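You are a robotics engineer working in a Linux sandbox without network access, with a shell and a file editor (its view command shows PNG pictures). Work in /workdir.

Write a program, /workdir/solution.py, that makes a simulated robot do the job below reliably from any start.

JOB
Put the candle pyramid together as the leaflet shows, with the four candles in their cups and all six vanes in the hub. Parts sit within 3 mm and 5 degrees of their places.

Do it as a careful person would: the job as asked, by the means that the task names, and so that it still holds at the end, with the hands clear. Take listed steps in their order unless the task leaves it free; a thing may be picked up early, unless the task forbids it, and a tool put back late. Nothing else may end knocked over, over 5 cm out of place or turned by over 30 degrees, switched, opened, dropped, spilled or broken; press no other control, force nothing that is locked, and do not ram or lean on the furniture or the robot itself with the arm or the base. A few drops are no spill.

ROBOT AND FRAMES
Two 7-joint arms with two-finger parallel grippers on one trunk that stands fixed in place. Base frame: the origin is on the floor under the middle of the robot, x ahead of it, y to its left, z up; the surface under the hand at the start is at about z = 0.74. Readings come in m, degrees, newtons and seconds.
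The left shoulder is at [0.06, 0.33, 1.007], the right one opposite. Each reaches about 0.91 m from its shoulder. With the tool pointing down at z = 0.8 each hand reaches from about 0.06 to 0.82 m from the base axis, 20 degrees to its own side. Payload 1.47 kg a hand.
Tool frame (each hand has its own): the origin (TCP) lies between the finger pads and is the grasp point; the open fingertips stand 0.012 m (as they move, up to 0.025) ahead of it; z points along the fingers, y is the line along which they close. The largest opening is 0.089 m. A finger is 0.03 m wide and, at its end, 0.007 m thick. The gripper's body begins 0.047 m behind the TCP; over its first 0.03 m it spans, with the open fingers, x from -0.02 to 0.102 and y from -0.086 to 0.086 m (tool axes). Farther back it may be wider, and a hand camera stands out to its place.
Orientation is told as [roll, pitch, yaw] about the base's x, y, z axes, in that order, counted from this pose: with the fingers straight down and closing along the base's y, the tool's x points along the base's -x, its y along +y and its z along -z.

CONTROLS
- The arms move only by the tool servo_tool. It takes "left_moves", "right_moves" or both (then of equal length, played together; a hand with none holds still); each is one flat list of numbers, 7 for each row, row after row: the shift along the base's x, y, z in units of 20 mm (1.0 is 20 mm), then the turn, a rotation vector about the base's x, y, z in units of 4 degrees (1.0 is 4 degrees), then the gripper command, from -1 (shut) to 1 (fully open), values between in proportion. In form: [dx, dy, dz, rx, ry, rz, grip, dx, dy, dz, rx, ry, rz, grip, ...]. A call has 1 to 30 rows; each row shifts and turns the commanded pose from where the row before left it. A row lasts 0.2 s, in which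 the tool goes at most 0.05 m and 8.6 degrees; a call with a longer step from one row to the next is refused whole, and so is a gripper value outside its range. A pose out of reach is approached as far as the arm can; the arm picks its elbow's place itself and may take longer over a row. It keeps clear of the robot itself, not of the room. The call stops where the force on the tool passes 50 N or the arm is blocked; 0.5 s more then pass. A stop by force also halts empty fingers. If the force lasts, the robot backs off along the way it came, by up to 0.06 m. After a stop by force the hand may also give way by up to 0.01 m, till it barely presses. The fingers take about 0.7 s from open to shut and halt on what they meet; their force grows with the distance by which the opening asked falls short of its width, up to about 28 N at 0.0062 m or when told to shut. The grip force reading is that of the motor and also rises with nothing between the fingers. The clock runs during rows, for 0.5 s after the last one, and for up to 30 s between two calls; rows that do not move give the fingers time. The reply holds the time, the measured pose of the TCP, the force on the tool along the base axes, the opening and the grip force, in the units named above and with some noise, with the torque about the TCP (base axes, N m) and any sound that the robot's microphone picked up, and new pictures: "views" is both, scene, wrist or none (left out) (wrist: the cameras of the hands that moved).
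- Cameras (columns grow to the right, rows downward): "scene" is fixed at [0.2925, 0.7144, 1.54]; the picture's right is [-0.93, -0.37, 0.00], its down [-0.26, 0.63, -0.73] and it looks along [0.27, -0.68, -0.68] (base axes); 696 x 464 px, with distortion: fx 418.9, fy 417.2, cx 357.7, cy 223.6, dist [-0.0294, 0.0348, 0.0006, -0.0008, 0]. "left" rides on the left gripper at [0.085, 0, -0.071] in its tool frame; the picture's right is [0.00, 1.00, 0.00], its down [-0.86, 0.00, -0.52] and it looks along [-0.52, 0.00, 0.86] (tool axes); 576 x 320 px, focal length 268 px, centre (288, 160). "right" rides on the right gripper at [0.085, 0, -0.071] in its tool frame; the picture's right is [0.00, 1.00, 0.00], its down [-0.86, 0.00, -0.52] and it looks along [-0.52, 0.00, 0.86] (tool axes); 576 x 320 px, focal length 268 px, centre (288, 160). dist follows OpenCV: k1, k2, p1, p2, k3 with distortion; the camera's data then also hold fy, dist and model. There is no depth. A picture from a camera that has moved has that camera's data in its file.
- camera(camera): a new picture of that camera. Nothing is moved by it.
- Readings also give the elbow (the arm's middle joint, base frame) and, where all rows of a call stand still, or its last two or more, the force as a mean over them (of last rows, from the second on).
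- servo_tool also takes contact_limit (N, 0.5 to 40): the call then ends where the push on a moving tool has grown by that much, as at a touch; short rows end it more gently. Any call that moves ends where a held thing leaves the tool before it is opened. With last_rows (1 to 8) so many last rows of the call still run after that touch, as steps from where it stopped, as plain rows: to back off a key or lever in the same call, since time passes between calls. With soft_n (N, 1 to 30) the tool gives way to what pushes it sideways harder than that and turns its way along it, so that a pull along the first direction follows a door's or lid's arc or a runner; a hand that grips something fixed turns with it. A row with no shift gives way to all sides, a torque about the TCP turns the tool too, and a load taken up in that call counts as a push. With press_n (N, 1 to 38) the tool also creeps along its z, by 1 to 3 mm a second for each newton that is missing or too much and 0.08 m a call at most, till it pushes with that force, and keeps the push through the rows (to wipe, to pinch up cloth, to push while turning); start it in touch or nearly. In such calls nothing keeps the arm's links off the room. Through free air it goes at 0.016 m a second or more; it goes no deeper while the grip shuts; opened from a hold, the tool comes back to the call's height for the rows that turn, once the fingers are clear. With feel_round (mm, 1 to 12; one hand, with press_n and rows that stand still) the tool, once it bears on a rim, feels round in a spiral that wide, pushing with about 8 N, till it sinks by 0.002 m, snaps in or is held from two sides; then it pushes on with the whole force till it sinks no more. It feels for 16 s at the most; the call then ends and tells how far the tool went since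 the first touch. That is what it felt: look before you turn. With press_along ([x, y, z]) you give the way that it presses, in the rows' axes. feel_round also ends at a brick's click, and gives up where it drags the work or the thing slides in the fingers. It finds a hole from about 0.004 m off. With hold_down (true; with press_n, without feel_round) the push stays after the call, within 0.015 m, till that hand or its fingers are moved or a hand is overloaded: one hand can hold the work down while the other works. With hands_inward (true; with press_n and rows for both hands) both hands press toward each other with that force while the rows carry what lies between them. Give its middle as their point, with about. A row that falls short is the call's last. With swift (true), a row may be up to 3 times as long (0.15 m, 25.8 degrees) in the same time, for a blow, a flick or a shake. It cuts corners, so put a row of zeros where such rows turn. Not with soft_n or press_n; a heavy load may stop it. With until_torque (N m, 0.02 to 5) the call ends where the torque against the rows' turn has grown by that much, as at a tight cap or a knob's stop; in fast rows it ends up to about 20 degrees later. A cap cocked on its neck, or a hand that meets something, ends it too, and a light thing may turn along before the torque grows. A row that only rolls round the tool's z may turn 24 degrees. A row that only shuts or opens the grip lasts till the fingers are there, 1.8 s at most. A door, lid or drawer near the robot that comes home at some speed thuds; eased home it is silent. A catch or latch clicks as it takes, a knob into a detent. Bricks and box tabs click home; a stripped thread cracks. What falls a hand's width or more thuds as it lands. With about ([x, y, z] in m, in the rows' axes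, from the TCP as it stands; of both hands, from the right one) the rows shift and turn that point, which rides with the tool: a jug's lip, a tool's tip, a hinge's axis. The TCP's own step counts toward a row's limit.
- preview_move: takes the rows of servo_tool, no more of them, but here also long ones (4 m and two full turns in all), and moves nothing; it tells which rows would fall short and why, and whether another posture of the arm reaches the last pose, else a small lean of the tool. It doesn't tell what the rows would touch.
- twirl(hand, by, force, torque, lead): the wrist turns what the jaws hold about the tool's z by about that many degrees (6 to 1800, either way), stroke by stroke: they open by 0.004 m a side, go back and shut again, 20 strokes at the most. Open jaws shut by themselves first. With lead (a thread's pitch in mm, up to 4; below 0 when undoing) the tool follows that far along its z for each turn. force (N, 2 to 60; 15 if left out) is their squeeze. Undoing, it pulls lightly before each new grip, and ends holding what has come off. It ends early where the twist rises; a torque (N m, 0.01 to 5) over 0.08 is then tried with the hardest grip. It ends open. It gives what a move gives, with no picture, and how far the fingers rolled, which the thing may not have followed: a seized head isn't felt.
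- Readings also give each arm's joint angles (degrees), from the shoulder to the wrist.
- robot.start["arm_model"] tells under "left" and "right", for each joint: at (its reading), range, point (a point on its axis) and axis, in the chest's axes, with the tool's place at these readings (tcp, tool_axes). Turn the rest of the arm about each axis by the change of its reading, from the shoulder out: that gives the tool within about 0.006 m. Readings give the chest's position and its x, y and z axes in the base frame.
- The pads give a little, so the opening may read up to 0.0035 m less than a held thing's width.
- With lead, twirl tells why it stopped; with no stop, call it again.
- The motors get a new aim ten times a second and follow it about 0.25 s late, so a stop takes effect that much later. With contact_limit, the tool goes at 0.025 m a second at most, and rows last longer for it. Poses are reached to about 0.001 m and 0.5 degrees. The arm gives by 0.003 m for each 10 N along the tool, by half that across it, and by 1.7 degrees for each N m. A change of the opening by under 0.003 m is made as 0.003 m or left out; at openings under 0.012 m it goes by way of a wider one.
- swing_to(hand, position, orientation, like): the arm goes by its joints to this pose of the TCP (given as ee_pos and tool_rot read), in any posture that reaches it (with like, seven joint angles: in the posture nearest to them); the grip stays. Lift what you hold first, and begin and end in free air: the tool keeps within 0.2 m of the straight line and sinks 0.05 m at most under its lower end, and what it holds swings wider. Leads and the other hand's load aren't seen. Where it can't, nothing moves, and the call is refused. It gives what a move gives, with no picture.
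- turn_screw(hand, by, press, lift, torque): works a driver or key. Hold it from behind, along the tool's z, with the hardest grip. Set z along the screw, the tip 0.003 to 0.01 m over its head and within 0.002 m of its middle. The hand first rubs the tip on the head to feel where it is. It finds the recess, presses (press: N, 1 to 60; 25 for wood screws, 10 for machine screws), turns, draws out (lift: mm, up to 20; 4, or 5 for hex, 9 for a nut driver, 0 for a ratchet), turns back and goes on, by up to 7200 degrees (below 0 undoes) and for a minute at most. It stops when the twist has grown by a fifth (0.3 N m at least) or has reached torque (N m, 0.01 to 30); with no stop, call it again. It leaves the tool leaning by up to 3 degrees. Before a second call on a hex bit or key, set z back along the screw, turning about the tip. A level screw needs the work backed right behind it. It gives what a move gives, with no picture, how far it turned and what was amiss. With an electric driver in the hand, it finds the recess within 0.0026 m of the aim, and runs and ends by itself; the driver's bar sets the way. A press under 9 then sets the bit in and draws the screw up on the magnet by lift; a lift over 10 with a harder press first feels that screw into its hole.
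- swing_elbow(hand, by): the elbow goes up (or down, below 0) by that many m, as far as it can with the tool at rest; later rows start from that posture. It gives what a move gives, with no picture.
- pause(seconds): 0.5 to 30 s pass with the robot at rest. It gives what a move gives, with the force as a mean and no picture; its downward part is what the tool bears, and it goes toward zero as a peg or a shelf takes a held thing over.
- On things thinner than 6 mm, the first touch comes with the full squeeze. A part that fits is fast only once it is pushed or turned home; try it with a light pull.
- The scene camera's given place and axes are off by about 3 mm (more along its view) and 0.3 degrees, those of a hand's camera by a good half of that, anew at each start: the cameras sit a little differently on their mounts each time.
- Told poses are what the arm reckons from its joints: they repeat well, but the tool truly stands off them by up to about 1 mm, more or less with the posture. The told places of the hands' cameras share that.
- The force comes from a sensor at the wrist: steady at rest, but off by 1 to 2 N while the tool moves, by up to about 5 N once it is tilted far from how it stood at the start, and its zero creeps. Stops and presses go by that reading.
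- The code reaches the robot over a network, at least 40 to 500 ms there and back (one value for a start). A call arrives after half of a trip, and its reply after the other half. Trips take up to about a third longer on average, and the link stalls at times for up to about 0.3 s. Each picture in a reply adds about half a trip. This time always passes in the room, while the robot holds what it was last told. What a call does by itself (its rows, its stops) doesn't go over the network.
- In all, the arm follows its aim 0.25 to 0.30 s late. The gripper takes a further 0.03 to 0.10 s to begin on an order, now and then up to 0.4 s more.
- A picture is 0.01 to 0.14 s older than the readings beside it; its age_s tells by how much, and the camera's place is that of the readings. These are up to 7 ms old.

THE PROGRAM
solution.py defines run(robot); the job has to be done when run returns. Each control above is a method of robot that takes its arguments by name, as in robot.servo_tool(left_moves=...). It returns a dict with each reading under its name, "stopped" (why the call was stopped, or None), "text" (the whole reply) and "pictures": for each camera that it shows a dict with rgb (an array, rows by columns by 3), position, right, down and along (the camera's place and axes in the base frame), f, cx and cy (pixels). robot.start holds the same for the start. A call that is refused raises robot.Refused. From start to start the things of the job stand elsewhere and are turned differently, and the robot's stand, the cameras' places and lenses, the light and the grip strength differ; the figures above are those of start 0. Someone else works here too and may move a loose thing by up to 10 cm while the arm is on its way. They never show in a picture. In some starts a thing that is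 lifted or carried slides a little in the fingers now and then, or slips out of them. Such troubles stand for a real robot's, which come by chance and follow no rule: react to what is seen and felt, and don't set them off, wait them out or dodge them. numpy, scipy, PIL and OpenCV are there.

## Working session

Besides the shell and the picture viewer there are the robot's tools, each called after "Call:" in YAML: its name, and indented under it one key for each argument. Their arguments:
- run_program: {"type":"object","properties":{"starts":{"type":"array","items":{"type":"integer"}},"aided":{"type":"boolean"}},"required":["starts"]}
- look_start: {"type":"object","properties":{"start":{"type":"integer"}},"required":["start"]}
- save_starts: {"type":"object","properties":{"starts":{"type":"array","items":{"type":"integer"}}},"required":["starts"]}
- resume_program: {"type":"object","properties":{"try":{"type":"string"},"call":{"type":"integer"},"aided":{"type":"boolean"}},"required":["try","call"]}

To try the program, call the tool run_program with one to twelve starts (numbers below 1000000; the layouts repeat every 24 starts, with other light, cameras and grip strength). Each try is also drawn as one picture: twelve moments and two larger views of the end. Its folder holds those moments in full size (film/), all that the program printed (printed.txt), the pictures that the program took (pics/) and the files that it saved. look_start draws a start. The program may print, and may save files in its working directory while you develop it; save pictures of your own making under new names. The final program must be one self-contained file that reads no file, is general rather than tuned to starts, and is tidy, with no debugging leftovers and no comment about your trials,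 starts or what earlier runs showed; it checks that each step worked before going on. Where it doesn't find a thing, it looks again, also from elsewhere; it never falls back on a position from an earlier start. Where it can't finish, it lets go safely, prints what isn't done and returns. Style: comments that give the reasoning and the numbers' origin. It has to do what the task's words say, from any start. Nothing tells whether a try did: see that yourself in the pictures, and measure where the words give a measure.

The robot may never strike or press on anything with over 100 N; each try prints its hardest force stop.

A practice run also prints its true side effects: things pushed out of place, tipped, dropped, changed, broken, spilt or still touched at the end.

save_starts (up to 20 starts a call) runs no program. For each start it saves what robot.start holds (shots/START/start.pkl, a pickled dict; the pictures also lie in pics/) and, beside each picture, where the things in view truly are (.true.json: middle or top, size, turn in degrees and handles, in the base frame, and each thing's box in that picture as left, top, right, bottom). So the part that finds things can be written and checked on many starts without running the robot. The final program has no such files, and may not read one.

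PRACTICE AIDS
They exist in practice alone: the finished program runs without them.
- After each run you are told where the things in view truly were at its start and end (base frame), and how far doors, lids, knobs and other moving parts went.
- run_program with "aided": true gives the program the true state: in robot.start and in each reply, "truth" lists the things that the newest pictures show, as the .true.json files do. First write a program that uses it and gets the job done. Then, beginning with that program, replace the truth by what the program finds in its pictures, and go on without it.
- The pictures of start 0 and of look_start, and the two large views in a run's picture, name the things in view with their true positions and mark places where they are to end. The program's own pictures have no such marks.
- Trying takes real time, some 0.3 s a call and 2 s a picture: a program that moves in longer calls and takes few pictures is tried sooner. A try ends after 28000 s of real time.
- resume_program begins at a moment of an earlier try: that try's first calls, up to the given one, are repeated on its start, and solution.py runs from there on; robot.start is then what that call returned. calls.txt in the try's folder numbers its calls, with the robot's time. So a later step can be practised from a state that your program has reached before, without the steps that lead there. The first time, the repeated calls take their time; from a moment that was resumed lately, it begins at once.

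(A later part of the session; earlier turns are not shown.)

```bash
cd /workdir && cat src/e_motion.py
```

```text
# ---------------------------------------------------------------------------
# The arms: what they can reach, what they would touch, and moving them.
# ---------------------------------------------------------------------------

# Link measures, read from robot.start["arm_model"].
UPPER_ARM, FOREARM, FOREARM_BEND = 0.2977, 0.3512, np.radians(12.75)
WRIST_OFFSET, WRIST_TO_TCP = 0.076, 0.2468
# Near its end stop (175) the last joint makes the arm throw its elbow about.
ROLL_LIMIT = 155
TOOL_DOWN = turn("x", 180)  # fingers down, camera towards +x
READING_ZERO = np.diag([-1.0, 1.0, -1.0])  # the tool's axes where its angles read zero


class Trouble(Exception):
    """A step didn't work out; the caller tries it another way or gives up."""


@dataclass
class Posture:
    strain: np.ndarray  # 0 for an easy posture, over 1 where it can't be reached
    roll: np.ndarray  # angle of the last joint
    elbow: np.ndarray
    wrist: np.ndarray


class Arm:
    def __init__(self, name, start):
        self.name = name
        self.side = 1 if name == "left" else -1
        chest = frame(start["chest position"], np.array(start["chest axes"]).T)
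        self.shoulder = carry(chest, start["arm_model"][name]["point"][0])
        self.mount = np.eye(4)  # from the camera's told pose to its true one
        self.grip_command = 1.0
        self.held = None  # the part in the fingers ...
        self.hold = None  # ... its pose in the tool's frame ...
        self.grip = None  # ... and the grip that it was taken with
        self.read(start)
        # It waits beside the mat, where the other arm never needs to go.
        self.rest = frame(self.shoulder + (0.25, 0.2 * self.side, 0.09)) @ turn("z", 40 * self.side) @ TOOL_DOWN

    def read(self, reply):
        angles = reply[f"{self.name}_tool_rot"]
        self.tool = frame(reply[f"{self.name}_ee_pos"],
                          Rotation.from_euler("xyz", angles, degrees=True).as_matrix() @ READING_ZERO)
        self.opening = reply[f"{self.name}_gripper_width"]
        self.force = np.array(reply[f"{self.name}_wrist_force"])
        self.joints = reply[f"{self.name}_joint angles"]
        self.elbow = np.array(reply[f"{self.name}_elbow"])
        if self.held:
            self.held.pose = self.tool @ self.hold

    @property
    def outline(self):
        """What of the hand may stand in the other camera's way."""
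        return [(finger_shadow(round(self.opening, 3)), self.tool), (HAND_BODY, self.tool)]

    def posture(self, tools):
        """The elbow-up posture for each of an array of tool poses."""
        def across(v, axis):
            return unit(v - np.sum(v * axis, axis=-1, keepdims=True) * axis)

        tool_x, tool_z = tools[:, :3, 0], tools[:, :3, 2]
        flange = tools[:, :3, 3] - WRIST_TO_TCP * tool_z
        offset = across(flange - self.shoulder, tool_z)
        # The wrist's sideways offset lies in the plane of forearm and tool, so iterate.
        for _ in range(12):
            wrist = flange - WRIST_OFFSET * offset
            span = np.linalg.norm(wrist - self.shoulder, axis=1, keepdims=True)
            line = (wrist - self.shoulder) / span
            along = np.clip((UPPER_ARM ** 2 - FOREARM ** 2 + span ** 2) / (2 * span), -UPPER_ARM, UPPER_ARM)
            above = across(UP, line)
            elbow = self.shoulder + along * line + np.sqrt(UPPER_ARM ** 2 - along ** 2) * above
            link = unit(wrist - elbow)
            axis = np.cos(FOREARM_BEND) * link + np.sin(FOREARM_BEND) * np.cross(np.cross(above, line), link)
            previous, offset = offset, unit(offset + across(axis, tool_z))
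        roll = np.degrees(np.arctan2(np.sum(np.cross(offset, tool_x) * tool_z, axis=1),
                                     np.sum(offset * tool_x, axis=1)))
        bend = angle_between(axis, tool_z)
        out = np.hypot(*(wrist - self.shoulder)[:, :2].T)
        strain = np.max([(span[:, 0] - 0.56) / (UPPER_ARM + FOREARM - 0.006 - 0.56),  # stretched out
                         (0.22 - out) / 0.08,  # folded over the shoulder
                         (np.abs(roll) - 110) / (ROLL_LIMIT - 110),
                         (35 - bend) / 20, (bend - 120) / 30,  # the wrist straight or doubled up
                         (offset[:, 2] * -1 - 0.5) / 0.3,  # the wrist flipped over
                         angle_between(previous, offset) / 1.0,
                         np.zeros(len(tools))], axis=0)
        return Posture(strain, roll, elbow, wrist)

    def spheres(self, tools, opening, posture):
        """Centres of the spheres that fill hand and arm for each pose, their radii and room."""
        hand = hand_spheres(round(opening, 3))
        centres = np.einsum("nij,kj->nki", tools[:, :3, :3], hand[:, :3]) + tools[:, None, :3, 3]
        flange = tools[:, :3, 3] - WRIST_TO_TCP * tools[:, :3, 2]
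        links = [flange] + [posture.wrist + share * (posture.elbow - posture.wrist) for share in np.linspace(0, 1, 6)]
        links += [(posture.elbow + self.shoulder) / 2]
        radii = [0.048, 0.07] + [0.06] * 6
        return (np.concatenate([centres, np.stack(links, axis=1)], axis=1),
                np.r_[hand[:, 3], radii], np.r_[hand[:, 4], [0.015] * len(links)])


@functools.lru_cache(maxsize=None)
def part_spheres(kind):
    """Small spheres over a part's surface, for checking where it is carried."""
    shape = SHAPES[kind]
    points = np.vstack([shape.corners, shape.surface[0]])
    return points[np.unique(np.round(points / 0.014), axis=0, return_index=True)[1]]


def glide(start, end, extra_turns=0, step=0.012, degrees=3.0):
    """Poses on the straight way from start to end. The turn is split into one about the
    vertical and a tip, so that what is upright at both ends stays upright."""
    x, y, z, w = Rotation.from_matrix(end[:3, :3] @ start[:3, :3].T).as_quat(canonical=True)
    about_vertical = np.degrees(2 * np.arctan2(z, w))
    tip = as_step(turn("z", -about_vertical) @ frame(axes=end[:3, :3] @ start[:3, :3].T))[3:]
    about_vertical += 360 * extra_turns
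    count = int(max(gap(start, end) / step, np.hypot(about_vertical, np.degrees(np.linalg.norm(tip))) / degrees)) + 1
    shares = np.arange(1, count + 1)[:, None] / count
    poses = np.tile(np.eye(4), (count, 1, 1))
    poses[:, :3, 3] = start[:3, 3] + shares * (end[:3, 3] - start[:3, 3])
    turns = Rotation.from_rotvec(shares * UP * about_vertical, degrees=True) * Rotation.from_rotvec(shares * tip)
    poses[:, :3, :3] = turns.as_matrix() @ start[:3, :3]
    return poses


class Rig:
    """The robot, and the things it knows of."""

    def __init__(self, robot):
        self.robot = robot
        self.arms = [Arm(name, robot.start) for name in ("right", "left")]
        self.parts = []
        self.mat = None  # its near right and far left corners
        self.failures = []  # the arm and tool pose of each grip that came to nothing

    def other(self, arm):
        return self.arms[1 - self.arms.index(arm)]

    def all_of(self, *kinds):
        return [part for part in self.parts if part.kind in kinds]

    def one(self, kind):
        return self.all_of(kind)[0]

    def blockers(self, *apart_from):
        return [(part.shape, part.pose) for part in self.parts if part not in apart_from]

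    def times_failed(self, arm, tool):
        return sum(failed is arm and gap(pose, tool) < 0.015 and angle_between(pose[:3, :3].T, tool[:3, :3].T).max() < 20
                   for failed, pose in self.failures)

    # --- What a pose would cost -------------------------------------------

    def room(self, arm, tools, opening, ignore=(), load=None, other_tool=None, posture=None):
        """The least spare room (m) of hand and arm at each pose; below zero is too close.

        `load` is a carried part with its pose in the tool. The other arm is taken
        where it stands, or at `other_tool` (a pose and an opening).
        """
        centres, radii, keep = arm.spheres(tools, opening, posture or arm.posture(tools))
        # Only the fingers go lower than the wooden holders, which are under 30 mm high.
        floor = TABLE + np.where(radii > 0.011, 0.028, 0.0)
        if load:
            points = carry(load[1], part_spheres(load[0].kind))
            carried = np.einsum("nij,kj->nki", tools[:, :3, :3], points) + tools[:, None, :3, 3]
            centres = np.concatenate([centres, carried], axis=1)
            radii, keep = np.r_[radii, np.full(len(points), 0.004)], np.r_[keep, np.full(len(points), 0.002)]
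            floor = np.r_[floor, np.full(len(points), TABLE)]
            ignore = (*ignore, load[0])
        need = radii + keep
        spare = np.minimum((centres[..., 2] - floor - need).min(axis=1), 0.03)
        flat, within = centres.reshape(-1, 3), np.tile(need + 0.03, len(tools))
        for part in self.parts:
            if part not in ignore:
                distance = part.shape.distance(carry(inverse(part.pose), flat), within)
                spare = np.minimum(spare, (distance.reshape(len(tools), -1) - need).min(axis=1))
        other = self.other(arm)
        other_pose, other_opening = other_tool or (other.tool, other.opening)
        theirs, their_radii, their_keep = other.spheres(other_pose[None], other_opening, other.posture(other_pose[None]))
        apart = cdist(flat, theirs[0]) - (their_radii + their_keep)
        return np.minimum(spare, (apart.min(axis=1).reshape(len(tools), -1) - need).min(axis=1))

    def cost(self, arm, tools, opening, **surroundings):
        """A price for each pose: infinite where it is out of reach or too close to something."""
        posture = arm.posture(tools)
        price = np.full(len(tools), np.inf)
        fit = posture.strain < 1
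        if fit.any():
            spare = self.room(arm, tools[fit], opening, **surroundings)
            price[fit] = np.where(spare > 0, 2 * posture.strain[fit] ** 2 + 2 * np.exp(-np.abs(spare) / 0.005), np.inf)
        return price

    def route(self, arm, start, goal, opening, **surroundings):
        """Poses that lead from start to goal through free air, or None."""
        ends = np.array([start, goal])
        posture = arm.posture(ends)
        # Near its ends a way may be as tight or as stretched as they are themselves.
        strain_allowed = max(1.0, posture.strain.max() + 0.03)
        end_room = np.minimum(self.room(arm, ends, opening, **surroundings), 0.012) - 0.002

        def passable(poses):
            along = arm.posture(poses)
            if along.strain.max() > strain_allowed or np.abs(np.diff(along.roll)).max(initial=0) > 40:
                return False
            from_ends = np.linalg.norm(poses[:, None, :3, 3] - ends[:, :3, 3], axis=2)
            wanted = np.minimum((end_room + 0.15 * np.maximum(from_ends - 0.02, 0)).min(axis=1), 0.02)
            return bool(np.all(self.room(arm, poses, opening, posture=along, **surroundings) >= wanted))

        def exits(pose):
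            """Poses that are reached from this one by a short straight move, up or back to the shoulder."""
            inward = unit((arm.shoulder - pose[:3, 3]) * (1, 1, 0))
            found = [(0.0, pose, [])]
            for back, rise, pull in itertools.product((0, 0.06), (0, 0.05, 0.11, 0.18, 0.26, 0.34), (0, 0.09, 0.2)):
                stops = [pose, pose @ shift(z=-back)]
                stops.append(frame(UP * rise / 2) @ stops[-1])
                stops.append(frame(UP * rise / 2 + inward * pull) @ stops[-1])
                way = np.concatenate([glide(a, b) for a, b in zip(stops, stops[1:])])
                if back + rise + pull and stops[-1][2, 3] < 1.32 and passable(way):
                    found.append((back + rise + pull, stops[-1], [pose, *way]))
            return found

        def crossing(a, b):
            for extra_turns in (0, 1, -1):
                way = glide(a, b, extra_turns)
                if passable(np.concatenate([[a], way])):
                    return list(way)
            return None

        direct = crossing(start, goal)
        if direct:
            return direct
        pairs = sorted(itertools.product(exits(start), exits(goal)),
                       key=lambda pair: pair[0][0] + pair[1][0] + gap(pair[0][1], pair[1][1]))
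        for (_, a, out), (_, b, back_in) in pairs[1:40] + pairs[40::5]:
            way = crossing(a, b)
            if way:
                return out + way + back_in[::-1]
        # Failing that, go by an easy pose in front of the shoulder.
        for x, y, z in ((0.38, 0, 0.15), (0.36, -0.15, 0.22), (0.32, 0.15, 0.2)):
            via = frame(arm.shoulder + (x, y * arm.side, z)) @ TOOL_DOWN
            halves = []
            for pose in (start, goal):
                ways = ((out, crossing(a, via)) for _, a, out in sorted(exits(pose), key=lambda found: found[0]))
                halves.append(next(([pose] + out + way for out, way in ways if way), None))
            if all(halves):
                return halves[0] + halves[1][::-1]
        return None

    # --- Commands -----------------------------------------------------------

    def note(self, reply):
        for arm in self.arms:
            arm.read(reply)
        return reply

    def send(self, arm, poses, **options):
        """Run through these poses, one row each. Returns why the robot stopped, if it did."""
        for first in range(0, len(poses), 30):
            rows, previous = [], arm.tool
            for pose in poses[first:first + 30]:
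                turned = Rotation.from_matrix(pose[:3, :3] @ previous[:3, :3].T).as_rotvec(degrees=True)
                rows += [*(pose[:3, 3] - previous[:3, 3]) / 0.02, *turned / 4, arm.grip_command]
                previous = pose
            reply = self.note(self.robot.servo_tool(**{f"{arm.name}_moves": [float(x) for x in rows]}, **options))
            dbg("         rows", arm.name, len(rows) // 7, "err", fmt(inverse(previous) @ arm.tool), "F", arm.force.round(1), "w %.1f" % (arm.opening * 1000), reply["stopped"] or "", "t %.0f" % reply["time"])  #D
            if reply["stopped"]:
                return reply["stopped"]
        return None

    def follow(self, arm, poses, speed=0.036):
        """Move along closely spaced poses at up to `speed` (m a row), easing in and out."""
        poses = np.array([arm.tool, *poses])
        turns = Rotation.from_matrix(poses[:, :3, :3])
        steps = np.maximum(np.linalg.norm(np.diff(poses[:, :3, 3], axis=0), axis=1) / speed,
                           np.degrees((turns[1:] * turns[:-1].inv()).magnitude()) / 7)
        progress = np.r_[0, np.cumsum(steps + 1e-6)]
        count = int(np.ceil(progress[-1])) + 2
        pace = np.minimum(np.minimum(np.arange(count) + 1, count - np.arange(count) - 0.5) / 2.2, 1)
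        marks = np.minimum(np.cumsum(pace) / pace.sum(), 1) * progress[-1]
        rows = [frame([np.interp(mark, progress, poses[:, k, 3]) for k in range(3)], axes)
                for mark, axes in zip(marks, Slerp(progress, turns)(marks).as_matrix())]
        stopped = self.send(arm, rows + [poses[-1]])
        if stopped or gap(arm.tool, poses[-1]) > 0.006:
            raise Trouble(f"the {arm.name} arm didn't get where it was sent ({stopped or 'it fell short'})")

    def straight(self, arm, goal, speed=0.012):
        self.follow(arm, glide(arm.tool, goal), speed)

    def feel(self, arm, goal, limit=4.0, step=0.001):
        """Creep straight to the goal, but stop at a touch. The stop comes a row late, and
        each millimetre adds about 3 N, hence the short rows. Tells whether it touched."""
        return bool(self.send(arm, glide(arm.tool, goal, step=step, degrees=1), contact_limit=limit))

    def steady(self, arm, goal, point=None):
        """Correct the last tenths of a millimetre, at the TCP or at a point that rides with the tool."""
        local = np.zeros(3) if point is None else carry(inverse(arm.tool), point)
        aim = goal
        for _ in range(4):
            error = carry(goal, local) - carry(arm.tool, local)
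            if np.linalg.norm(error) < 0.0003:
                break
            self.send(arm, [aim] * 2)
            aim = frame(carry(goal, local) - carry(arm.tool, local)) @ arm.tool

    def try_travel(self, arm, goal, opening=None):
        """Go to the goal if there is a free way; an empty hand takes up this opening first."""
        load = (arm.held, arm.hold) if arm.held else None
        way = self.route(arm, arm.tool, goal, opening or arm.opening, load=load)
        if way is None:
            dbg("      no route", arm.name, goal[:3, 3].round(3))  #D
            return False
        if opening:
            arm.grip_command = 2 * opening / FULL_OPENING - 1
        self.follow(arm, way, 0.028 if load else 0.04)
        return True

    def park(self, arm):
        if gap(arm.tool, arm.rest) > 0.02 and not self.try_travel(arm, arm.rest):
            raise Trouble(f"no free way back for the {arm.name} arm")

    def set_opening(self, arm, opening):
        arm.grip_command = float(np.clip(2 * opening / FULL_OPENING - 1, -1, 1))
        self.send(arm, [arm.tool] * 3)

    def unwind(self):
        """The arms may start with the last joint near its stop: swing each to an easy posture."""
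        for arm in self.arms:
            # A swing may sink by 0.05 m, and the leaflet reaches to 0.27 m over the mat.
            self.straight(arm, shift(z=max(0, TABLE + 0.38 - arm.tool[2, 3])) @ arm.tool, 0.03)
        for arm in sorted(self.arms, key=lambda arm: -arm.side * arm.tool[1, 3]):
            goal = shift(z=0.04) @ arm.rest
            angles = Rotation.from_matrix(goal[:3, :3] @ READING_ZERO).as_euler("xyz", degrees=True)
            self.note(self.robot.swing_to(hand=arm.name, position=goal[:3, 3].tolist(), orientation=angles.tolist(),
                                          like=[-40, -35, 0, 125, 0, 90, 0]))

    def snap(self, arm):
        reply = self.robot.camera(camera=arm.name)
        view = View(reply["pictures"][arm.name], arm.mount, arm.tool, arm.opening, self.other(arm).outline)
        seen(view, reply)  #D
        return view
```

```bash
cd /workdir && cat src/f_plan.py
```

```text
# ---------------------------------------------------------------------------
# Planning: which hand takes a part, how, and which seat it goes to.
# ---------------------------------------------------------------------------

# The leaflet's steps in their order: what carries the part, its poses there, how far it slides in.
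BAR_SEAT = SOCKET_TOP + PILLAR_LENGTH - 2 * PILLAR_TENON
STEPS = {
    "turntable": ("base", [shift(z=TURNTABLE_SEAT * MM)], BEARING_TOP - TURNTABLE_SEAT),
    "tree": ("turntable", [shift(z=COLLAR_TOP * MM)], SHAFT_LENGTH - COLLAR_TOP),
    "pillar": ("base", [frame(np.r_[at, SOCKET_TOP - PILLAR_TENON] * MM) for at in SOCKETS], PILLAR_TENON),
    "bar": ("base", [shift(z=BAR_SEAT * MM)], TURNTABLE_SEAT + SHAFT_LENGTH - BAR_SEAT),
    "candle": ("base", [frame(np.r_[at, CANDLE_SEAT] * MM) for at in CUPS], CUP_TOP - CANDLE_SEAT),
    "hub": ("turntable", [shift(z=(SHAFT_LENGTH - HUB_BORE) * MM)], HUB_BORE),
    "vane": ("hub", [turn("z", angle) @ shift(SLOT_RADIUS * MM, 0, HUB_TOP * MM) for angle in range(0, 360, 60)],
             VANE_TENON)}
STAND_OFF = 0.06  # the fingers come and go along this straight way
HOVER = 0.025  # a part is brought this far over its seat's mouth, and lifted as far clear of a holder
LIFT = 0.022 + HOVER  # the turntable stands deepest in its holder


def free_seats(rig, kind):
    carrier, poses, depth = STEPS[kind]
    taken = [part.seat.local for part in rig.all_of(kind) if part.seat]
    return [Seat(rig.one(carrier), pose, depth * MM) for pose in poses if not any(pose is other for other in taken)]


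@functools.lru_cache(maxsize=None)
def spins(kind):
    """The turns about its z that make no difference to a part in its seat or in the fingers."""
    return np.array([turn("z", angle) for angle in range(0, 360, {"vane": 360, "bar": 180}.get(kind, 15))])


@functools.lru_cache(maxsize=None)
def symmetries(kind):
    """Pillars and the bar are also the same upside down."""
    middle = frame(SHAPES[kind].middle)
    flipped = middle @ turn("x", 180) @ inverse(middle) @ spins(kind)
    return np.concatenate([spins(kind), flipped]) if kind in ("pillar", "bar") else spins(kind)


@dataclass(eq=False)
class Grip:
    tool: np.ndarray  # the tool's pose in the part's frame
    width: float  # of the part between the pads
    opening: float  # of the fingers as they come to it
    release: float  # and as they leave it in its seat; None if it can't be seated with this grip
    price: float
    rough: bool = False  # the pads don't lie flat on it, so it may turn as they close

    def spun(self, spin):
        return replace(self, tool=spin @ self.tool)

    def clears(self, shape):
        """Whether the open hand stays off the part itself."""
        hand = hand_spheres(round(self.opening, 3))
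        return np.all(shape.distance(carry(self.tool, hand[:, :3]), np.full(len(hand), 0.06)) > hand[:, 3] + 0.002)


def grip_at(tips, lean, width, spare, release, price, within=np.eye(4)):
    """A grip that closes along y of the frame `within`, with the middle of the fingertips
    at `tips` (x and z, mm) and the fingers leaning from straight down towards +x."""
    tool = shift(tips[0] * MM, 0, tips[1] * MM) @ turn("y", -lean) @ TOOL_DOWN @ shift(z=-fingertip(width * MM))
    return Grip(within @ tool, width * MM, (width + spare) * MM, release and (width + release) * MM, price)


def corner_offsets(lean):
    """How far a corner of the 30 mm wide fingertip lies beside and under its middle."""
    return 15 * abs(np.cos(np.radians(lean))), 15 * abs(np.sin(np.radians(lean)))


def round_grips(low, width, lying_height, leans=range(-45, 61, 15)):
    """Grips on a round part that reach down to z = low. The more the fingers lean, the farther
    past the axis they go, except for a part that lies on the mat: there they stop short of it."""
    for lean in leans:
        beside, under = corner_offsets(lean)
        past = np.sign(lean) * (abs(lean) / 3 - 15 + beside)
        # Fingers that lean forwards hide the part's foot from their own camera.
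        yield grip_at((past, low + under), lean, width, 22, 18, (max(lean, 0) / 60) ** 2 + (lean / 90) ** 2)
    for lean in (-60, 45, 60, 75, 90):
        beside, under = corner_offsets(lean)
        yield grip_at((np.sign(lean) * (lying_height - 2 - beside), low + under), lean, width, 22, 18, 3.0)


def bar_grips():
    """Beside the middle hole, where the shaft comes through."""
    for x, lean in itertools.product((-40, 40), range(-45, 61, 15)):
        yield grip_at((x, 2.5 + corner_offsets(lean)[1]), lean, 23.6, 22, 18, (lean / 40) ** 2)


def vane_grips():
    """A vane goes into the hub held by its block. One that lies on its side
    is taken by the blade and passed to the other hand."""
    for side, lean in itertools.product((1, -1), range(-45, 46, 15)):
        facing, under = turn("z", 90 - 90 * side), corner_offsets(lean)[1]
        # The fingers must fit between the blade's root and the blocks of the next vanes.
        for outward in (0.5, 2.5):
            yield grip_at((side * outward + 0.12 * lean, 3 + under), lean, 12, 16, 4, (lean / 35) ** 2, facing)
        for edge, x, depth in itertools.product((90, -90), (60, 78), (-4, 2)):
            across = BLADE @ shift(x * MM) @ turn("x", edge) @ facing
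            yield grip_at((0, under - depth), lean, 2, 13, None, 0.3 - depth / 10 + (lean / 45) ** 2, across)


@functools.lru_cache(maxsize=None)
def grips(kind):
    # The heights leave the pads on the widest stretch near each part's top. The
    # tree is held from the side, because the shaft comes up through its tip.
    found = {"turntable": round_grips(178, 6, 9), "tree": round_grips(36.5, 32, 14, (-60, -45, -35, 50, 60, 70)),
             "pillar": round_grips(116, 18, 9), "candle": round_grips(38, 14, 7), "hub": round_grips(26, 19.6, 14),
             "bar": bar_grips(), "vane": vane_grips()}[kind]
    return [grip for grip in found if grip.clears(SHAPES[kind])]


def rough_grips(rig, part, count=60000):
    """Grips found by trial for a part that lies awkwardly. The fingers come from above and stay
    off the mat; their pads meet the part at two opposite spots, well inside their edges."""
    random = np.random.default_rng(0)
    points, normals = carry(part.pose, part.shape.surface[0]), part.shape.surface[1] @ part.pose[:3, :3].T
    chosen = random.choice(len(points), count)
    y = unit(normals[chosen] + random.normal(0, 0.2, (count, 3))) * random.choice((-1, 1), (count, 1))
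    z = unit(y * y[:, 2:] - UP)
    lean = np.radians(random.uniform(-60, 60, (count, 1)))
    z = np.cos(lean) * z + np.sin(lean) * np.cross(y, z)
    tips = np.tile(np.eye(4), (count, 1, 1))
    tips[:, :3, :3] = np.stack([np.cross(y, z), y, z], axis=2)
    tips[:, :3, 3] = points[chosen] + tips[:, :3, 0] * random.uniform(-0.013, 0.013, (count, 1)) + z * 0.012
    tips = tips[np.abs(y[:, 2]) < 0.7]
    tips = tips[np.min([arm.posture(tips @ shift(z=-0.025)).strain for arm in rig.arms], axis=0) < 1][:4000]

    def between_pads(pose, inset):
        local = carry(inverse(pose), points)
        return local[(np.abs(local[:, 0]) < 0.015 - inset) & (local[:, 2] < -inset) & (local[:, 2] > inset - 0.04)]

    found = []
    for pose in tips:
        across = between_pads(pose, 0)[:, 1]
        corners = list(itertools.product((-0.015, 0.015), (across.min() - 0.013, across.max() + 0.013), [0]))
        pose = shift(z=max(0, TABLE + 0.0012 - carry(pose, corners)[:, 2].min())) @ pose
        inner, outer = between_pads(pose, 0.0015), between_pads(pose, -0.0015)
        if len(inner) < 20:
            continue
        low, high = inner[:, 1].min(), inner[:, 1].max()
        sides = inner[inner[:, 1] < low + 0.001][:, ::2], inner[inner[:, 1] > high - 0.001][:, ::2]
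        askew = cdist(*sides).min() / (high - low + 0.002)
        if askew < 0.3 and np.ptp(outer[:, 1]) - 0.003 < high - low < 0.06:
            width = np.ceil((high - low) / 0.003) * 0.003  # few sizes, so that many are checked at once
            tool = inverse(part.pose) @ pose @ shift(y=(low + high) / 2, z=-fingertip(width))
            price = 2 + 5 * askew + 4 / np.sqrt(min(map(len, sides)))
            found.append(Grip(tool, width, width + 0.011, None, price, rough=True))
    return [grip for grip in found if grip.clears(part.shape)]


def station_costs(rig, arm, part, poses, choices, lift, releasing=False):
    """What it costs to take or leave the part at each pose (columns) with each grip (rows),
    coming straight along the fingers and lifting straight up, the other arm at rest."""
    prices = np.zeros((len(choices), len(poses)))
    tools = poses[None] @ np.array([grip.tool for grip in choices]).reshape(-1, 1, 4, 4)
    shut = np.array([grip.width for grip in choices])
    wide = np.array([grip.release if releasing else grip.opening for grip in choices])
    stages = [(tools, wide), (tools, shut)]
    stages += [(tools @ shift(z=-STAND_OFF * share), wide) for share in (1, 0.6, 0.3)]
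    stages += [(shift(z=lift * share) @ tools, shut) for share in (1, 0.6, 0.3)]
    for stage, openings in stages:
        for opening in set(openings):
            open_ones = np.isfinite(prices) & (openings == opening)[:, None]
            if open_ones.any():
                price = rig.cost(arm, stage[open_ones], opening, ignore=[part],
                                 other_tool=(rig.other(arm).rest, FULL_OPENING))
                prices[open_ones] = np.maximum(prices[open_ones], price)
    return prices


def seat_costs(rig, arm, part, seats, choices):
    """Costs by grip, seat and spin."""
    poses = np.concatenate([seat.pose @ spins(part.kind) for seat in seats])
    prices = station_costs(rig, arm, part, poses, choices, seats[0].depth + HOVER, releasing=True)
    return prices.reshape(len(choices), len(seats), -1)


def ranked(prices):
    """The indices of the finite prices, the cheapest first."""
    order = np.argsort(prices, axis=None, kind="stable")[:np.isfinite(prices).sum()]
    return list(zip(*np.unravel_index(order, prices.shape)))


def hands_apart(first, second):
    """The spare room between two open hands on one part, the second also on its way in."""
    a, b = hand_spheres(round(first.opening, 3)), hand_spheres(round(second.opening, 3))
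    need = (a[:, 3] + a[:, 4])[:, None] + b[:, 3] + b[:, 4]
    return min((cdist(carry(first.tool @ shift(z=-out), a[:, :3]), carry(second.tool @ shift(z=-back), b[:, :3]))
                - need).min() for out, back in ((0, 0), (0, 0.025), (0.025, 0)))


def meetings(rig, part, giver, first, second):
    """Poses of the part at which one hand can pass it to the other, the best first.
    They are low and away from the pyramid, so that a part that slips does no harm."""
    taker, base = rig.other(giver), rig.one("base").pose[:2, 3]
    spots = np.array(list(itertools.product((0.3, 0.38, 0.46, 0.54), np.arange(-0.24, 0.25, 0.08), (0.92, 1.0, 1.1))))
    spots = spots[np.linalg.norm(spots[:, :2] - base, axis=1) > 0.17]
    turns = Rotation.random(300, random_state=0).as_matrix()
    poses = np.tile(np.eye(4), (len(spots) * len(turns), 1, 1))
    poses[:, :3, 3], poses[:, :3, :3] = np.repeat(spots, len(turns), axis=0), np.tile(turns, (len(spots), 1, 1))
    poses = poses @ frame(-part.shape.middle)
    pairs = ((giver, first), (taker, second))
    for arm, grip in pairs:  # the fingers point down or level, never back at their own shoulder
        along = (poses @ grip.tool)[:, :3, 2]
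        poses = poses[(along[:, 2] < 0.1) & (along[:, 1] * arm.side < 0.3) & (along[:, 0] > -0.4)]
    prices = 4 * (poses[:, 2, 3] - 0.9)
    for arm, grip in pairs:
        for back in (0, STAND_OFF):
            strain = arm.posture(poses @ grip.tool @ shift(z=-back)).strain
            prices += np.where(strain < 0.85, strain ** 2, np.inf)
    wanted = min(0.015, hands_apart(first, second) - 0.001)
    for (index,) in ranked(prices)[:100]:
        pose = poses[index]
        if all(rig.room(arm, np.array([pose @ grip.tool, pose @ grip.tool @ shift(z=-STAND_OFF)]), grip.opening,
                        ignore=[part], other_tool=(pose @ theirs.tool, theirs.opening)).min() > wanted
               for (arm, grip), (_, theirs) in (pairs, pairs[::-1])):
            yield pose


def mat_poses(rig, part):
    """Poses in which the part would lie firmly on a free spot of the mat, away from its edges."""
    poses = np.array([shift(x, y, TABLE) @ turn("z", angle) @ frame(-carry(rest, part.shape.middle) * (1, 1, 0)) @ rest
                      for x in np.arange(max(0.32, rig.mat[0][0] + 0.08), 0.7, 0.07) for y in np.arange(-0.4, 0.41, 0.08)
                      for rest in FIRM.get(part.kind, [FLAT]) for angle in range(0, 360, 30)])
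    points = np.array([carry(pose, part_spheres(part.kind)) for pose in poses])
    spare = np.full(points.shape[:2], np.inf)
    for other in rig.parts:
        if other is not part:
            local = carry(inverse(other.pose), points.reshape(-1, 3))
            spare = np.minimum(spare, other.shape.distance(local, np.full(len(local), 0.03)).reshape(spare.shape))
    return poses[spare.min(axis=1) > 0.025]


@dataclass
class Plan:
    price: float
    part: Part
    arm: Arm
    grip: Grip
    second: Grip = None  # the other hand's grip, if the part is passed on
    stop: np.ndarray = None  # its pose on the mat, if it is first laid down somewhere handier


class Planner:
    """Ways to bring a part to one of the free seats for its kind."""
    PASSING, LAYING_DOWN = 2.5, 4.0  # the prices of these detours

    def __init__(self, rig, part, seats):
        """Without seats, every grip that a part can be seated with is taken to work."""
        self.rig, self.kind = rig, part.kind
        finals = [grip for grip in grips(part.kind) if grip.release]
        self.placing = {arm: dict(zip(finals, seat_costs(rig, arm, part, seats, finals).min(axis=(1, 2))
                                      if seats else np.zeros(len(finals)))) for arm in rig.arms}

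    def takes(self, part, pose, rough=False):
        """(price, arm, grip, turn) for each way of taking the part up from this pose, the best first."""
        choices, turns = (rough_grips(self.rig, part), [np.eye(4)]) if rough else (grips(self.kind), symmetries(self.kind))
        found = []
        for arm in self.rig.arms:
            prices = station_costs(self.rig, arm, part, pose @ turns, choices, LIFT)
            for g, t in ranked(prices):
                grip = choices[g]
                again = self.rig.times_failed(arm, pose @ turns[t] @ grip.tool)
                found.append((prices[g, t] + grip.price + 3 * again, arm, grip, turns[t]))
        return sorted(found, key=lambda take: take[0])

    def direct(self, part, takes):
        return [Plan(price + self.placing[arm].get(grip, np.inf), part, arm, grip.spun(spin))
                for price, arm, grip, spin in takes]

    def passed(self, part, takes, under):
        """The best plan with a handover that costs less than `under`, in a list."""
        options = []
        for price, arm, grip, spin in takes[:60]:
            seconds = sorted(((cost + second.price, second) for second, cost in self.placing[self.rig.other(arm)].items()),
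                             key=lambda pair: pair[0])
            options += [Plan(price + cost + self.PASSING, part, arm, grip.spun(spin), second.spun(other_spin))
                        for cost, second in seconds[:12] if price + cost + self.PASSING < under
                        for other_spin in spins(self.kind)[::1 + len(spins(self.kind)) // 8]]
        roomy = (plan for plan in sorted(options, key=lambda plan: plan.price)[:3000]
                 if hands_apart(plan.grip, plan.second) > 0.003)
        workable = (plan for plan in itertools.islice(roomy, 25)
                    if next(meetings(self.rig, part, plan.arm, plan.grip, plan.second), None) is not None)
        return list(itertools.islice(workable, 1))

    def from_pose(self, part, pose, under=np.inf):
        """The takes at this pose, and the plans that need no stop on the mat."""
        takes = self.takes(part, pose)
        found = self.direct(part, takes)
        return takes, found + self.passed(part, takes, min([under] + [plan.price for plan in found]))

    def laid_down(self, part, takes, under):
        """A plan with a stop on the mat that costs less than `under`, in a list."""
        poses = mat_poses(self.rig, part)
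        random, found = np.random.default_rng(len(self.rig.failures)), []
        for price, arm, grip, spin in takes[:18:6]:
            putting = station_costs(self.rig, arm, part, shift(z=0.002) @ poses, [grip], LIFT)[0] + price + self.LAYING_DOWN
            # The easiest spots are much alike, so chance spreads the ones that are tried.
            for (index,) in ranked(putting + random.uniform(0, 3, len(poses)))[:12]:
                if putting[index] < under:
                    onward = self.from_pose(part, poses[index], under - putting[index])[1]
                    total = putting[index] + min((plan.price for plan in onward), default=np.inf)
                    if total < under:
                        under, found = total, [Plan(total, part, arm, grip.spun(spin), stop=poses[index])]
        return found

    def plans(self, parts):
        """The best few plans for any of these parts. Detours are looked at when nothing is easy."""
        found, takes = [], {}

        def cheapest():
            return min((plan.price for plan in found), default=np.inf)

        for part in parts:
            takes[part], more = self.from_pose(part, part.pose, cheapest())
            found += more
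        for part in parts:
            if cheapest() > 7:
                rough = self.takes(part, part.pose, rough=True)
                ways = sorted(takes[part] + rough, key=lambda take: take[0])
                found += self.passed(part, rough, cheapest())
                found += self.laid_down(part, ways, cheapest())
        return sorted((plan for plan in found if plan.price < np.inf), key=lambda plan: plan.price)[:12]


def early_move(rig, part):
    """A plan that lays a part somewhere handier, if the finished pyramid would stand in its way."""
    planner, pyramid = Planner(rig, part, []), Part("pyramid", rig.one("base").pose)

    def ways():
        found = planner.takes(part, part.pose)
        if not found or found[0][0] > 5:
            found = sorted(found + planner.takes(part, part.pose, rough=True), key=lambda take: take[0])
        return found

    now = ways()
    rig.parts.append(pyramid)
    later = ways()
    hindered = now and (not later or later[0][0] > now[0][0] + 3)
    found = planner.laid_down(part, now, np.inf) if hindered else []
    rig.parts.remove(pyramid)
    return found
```

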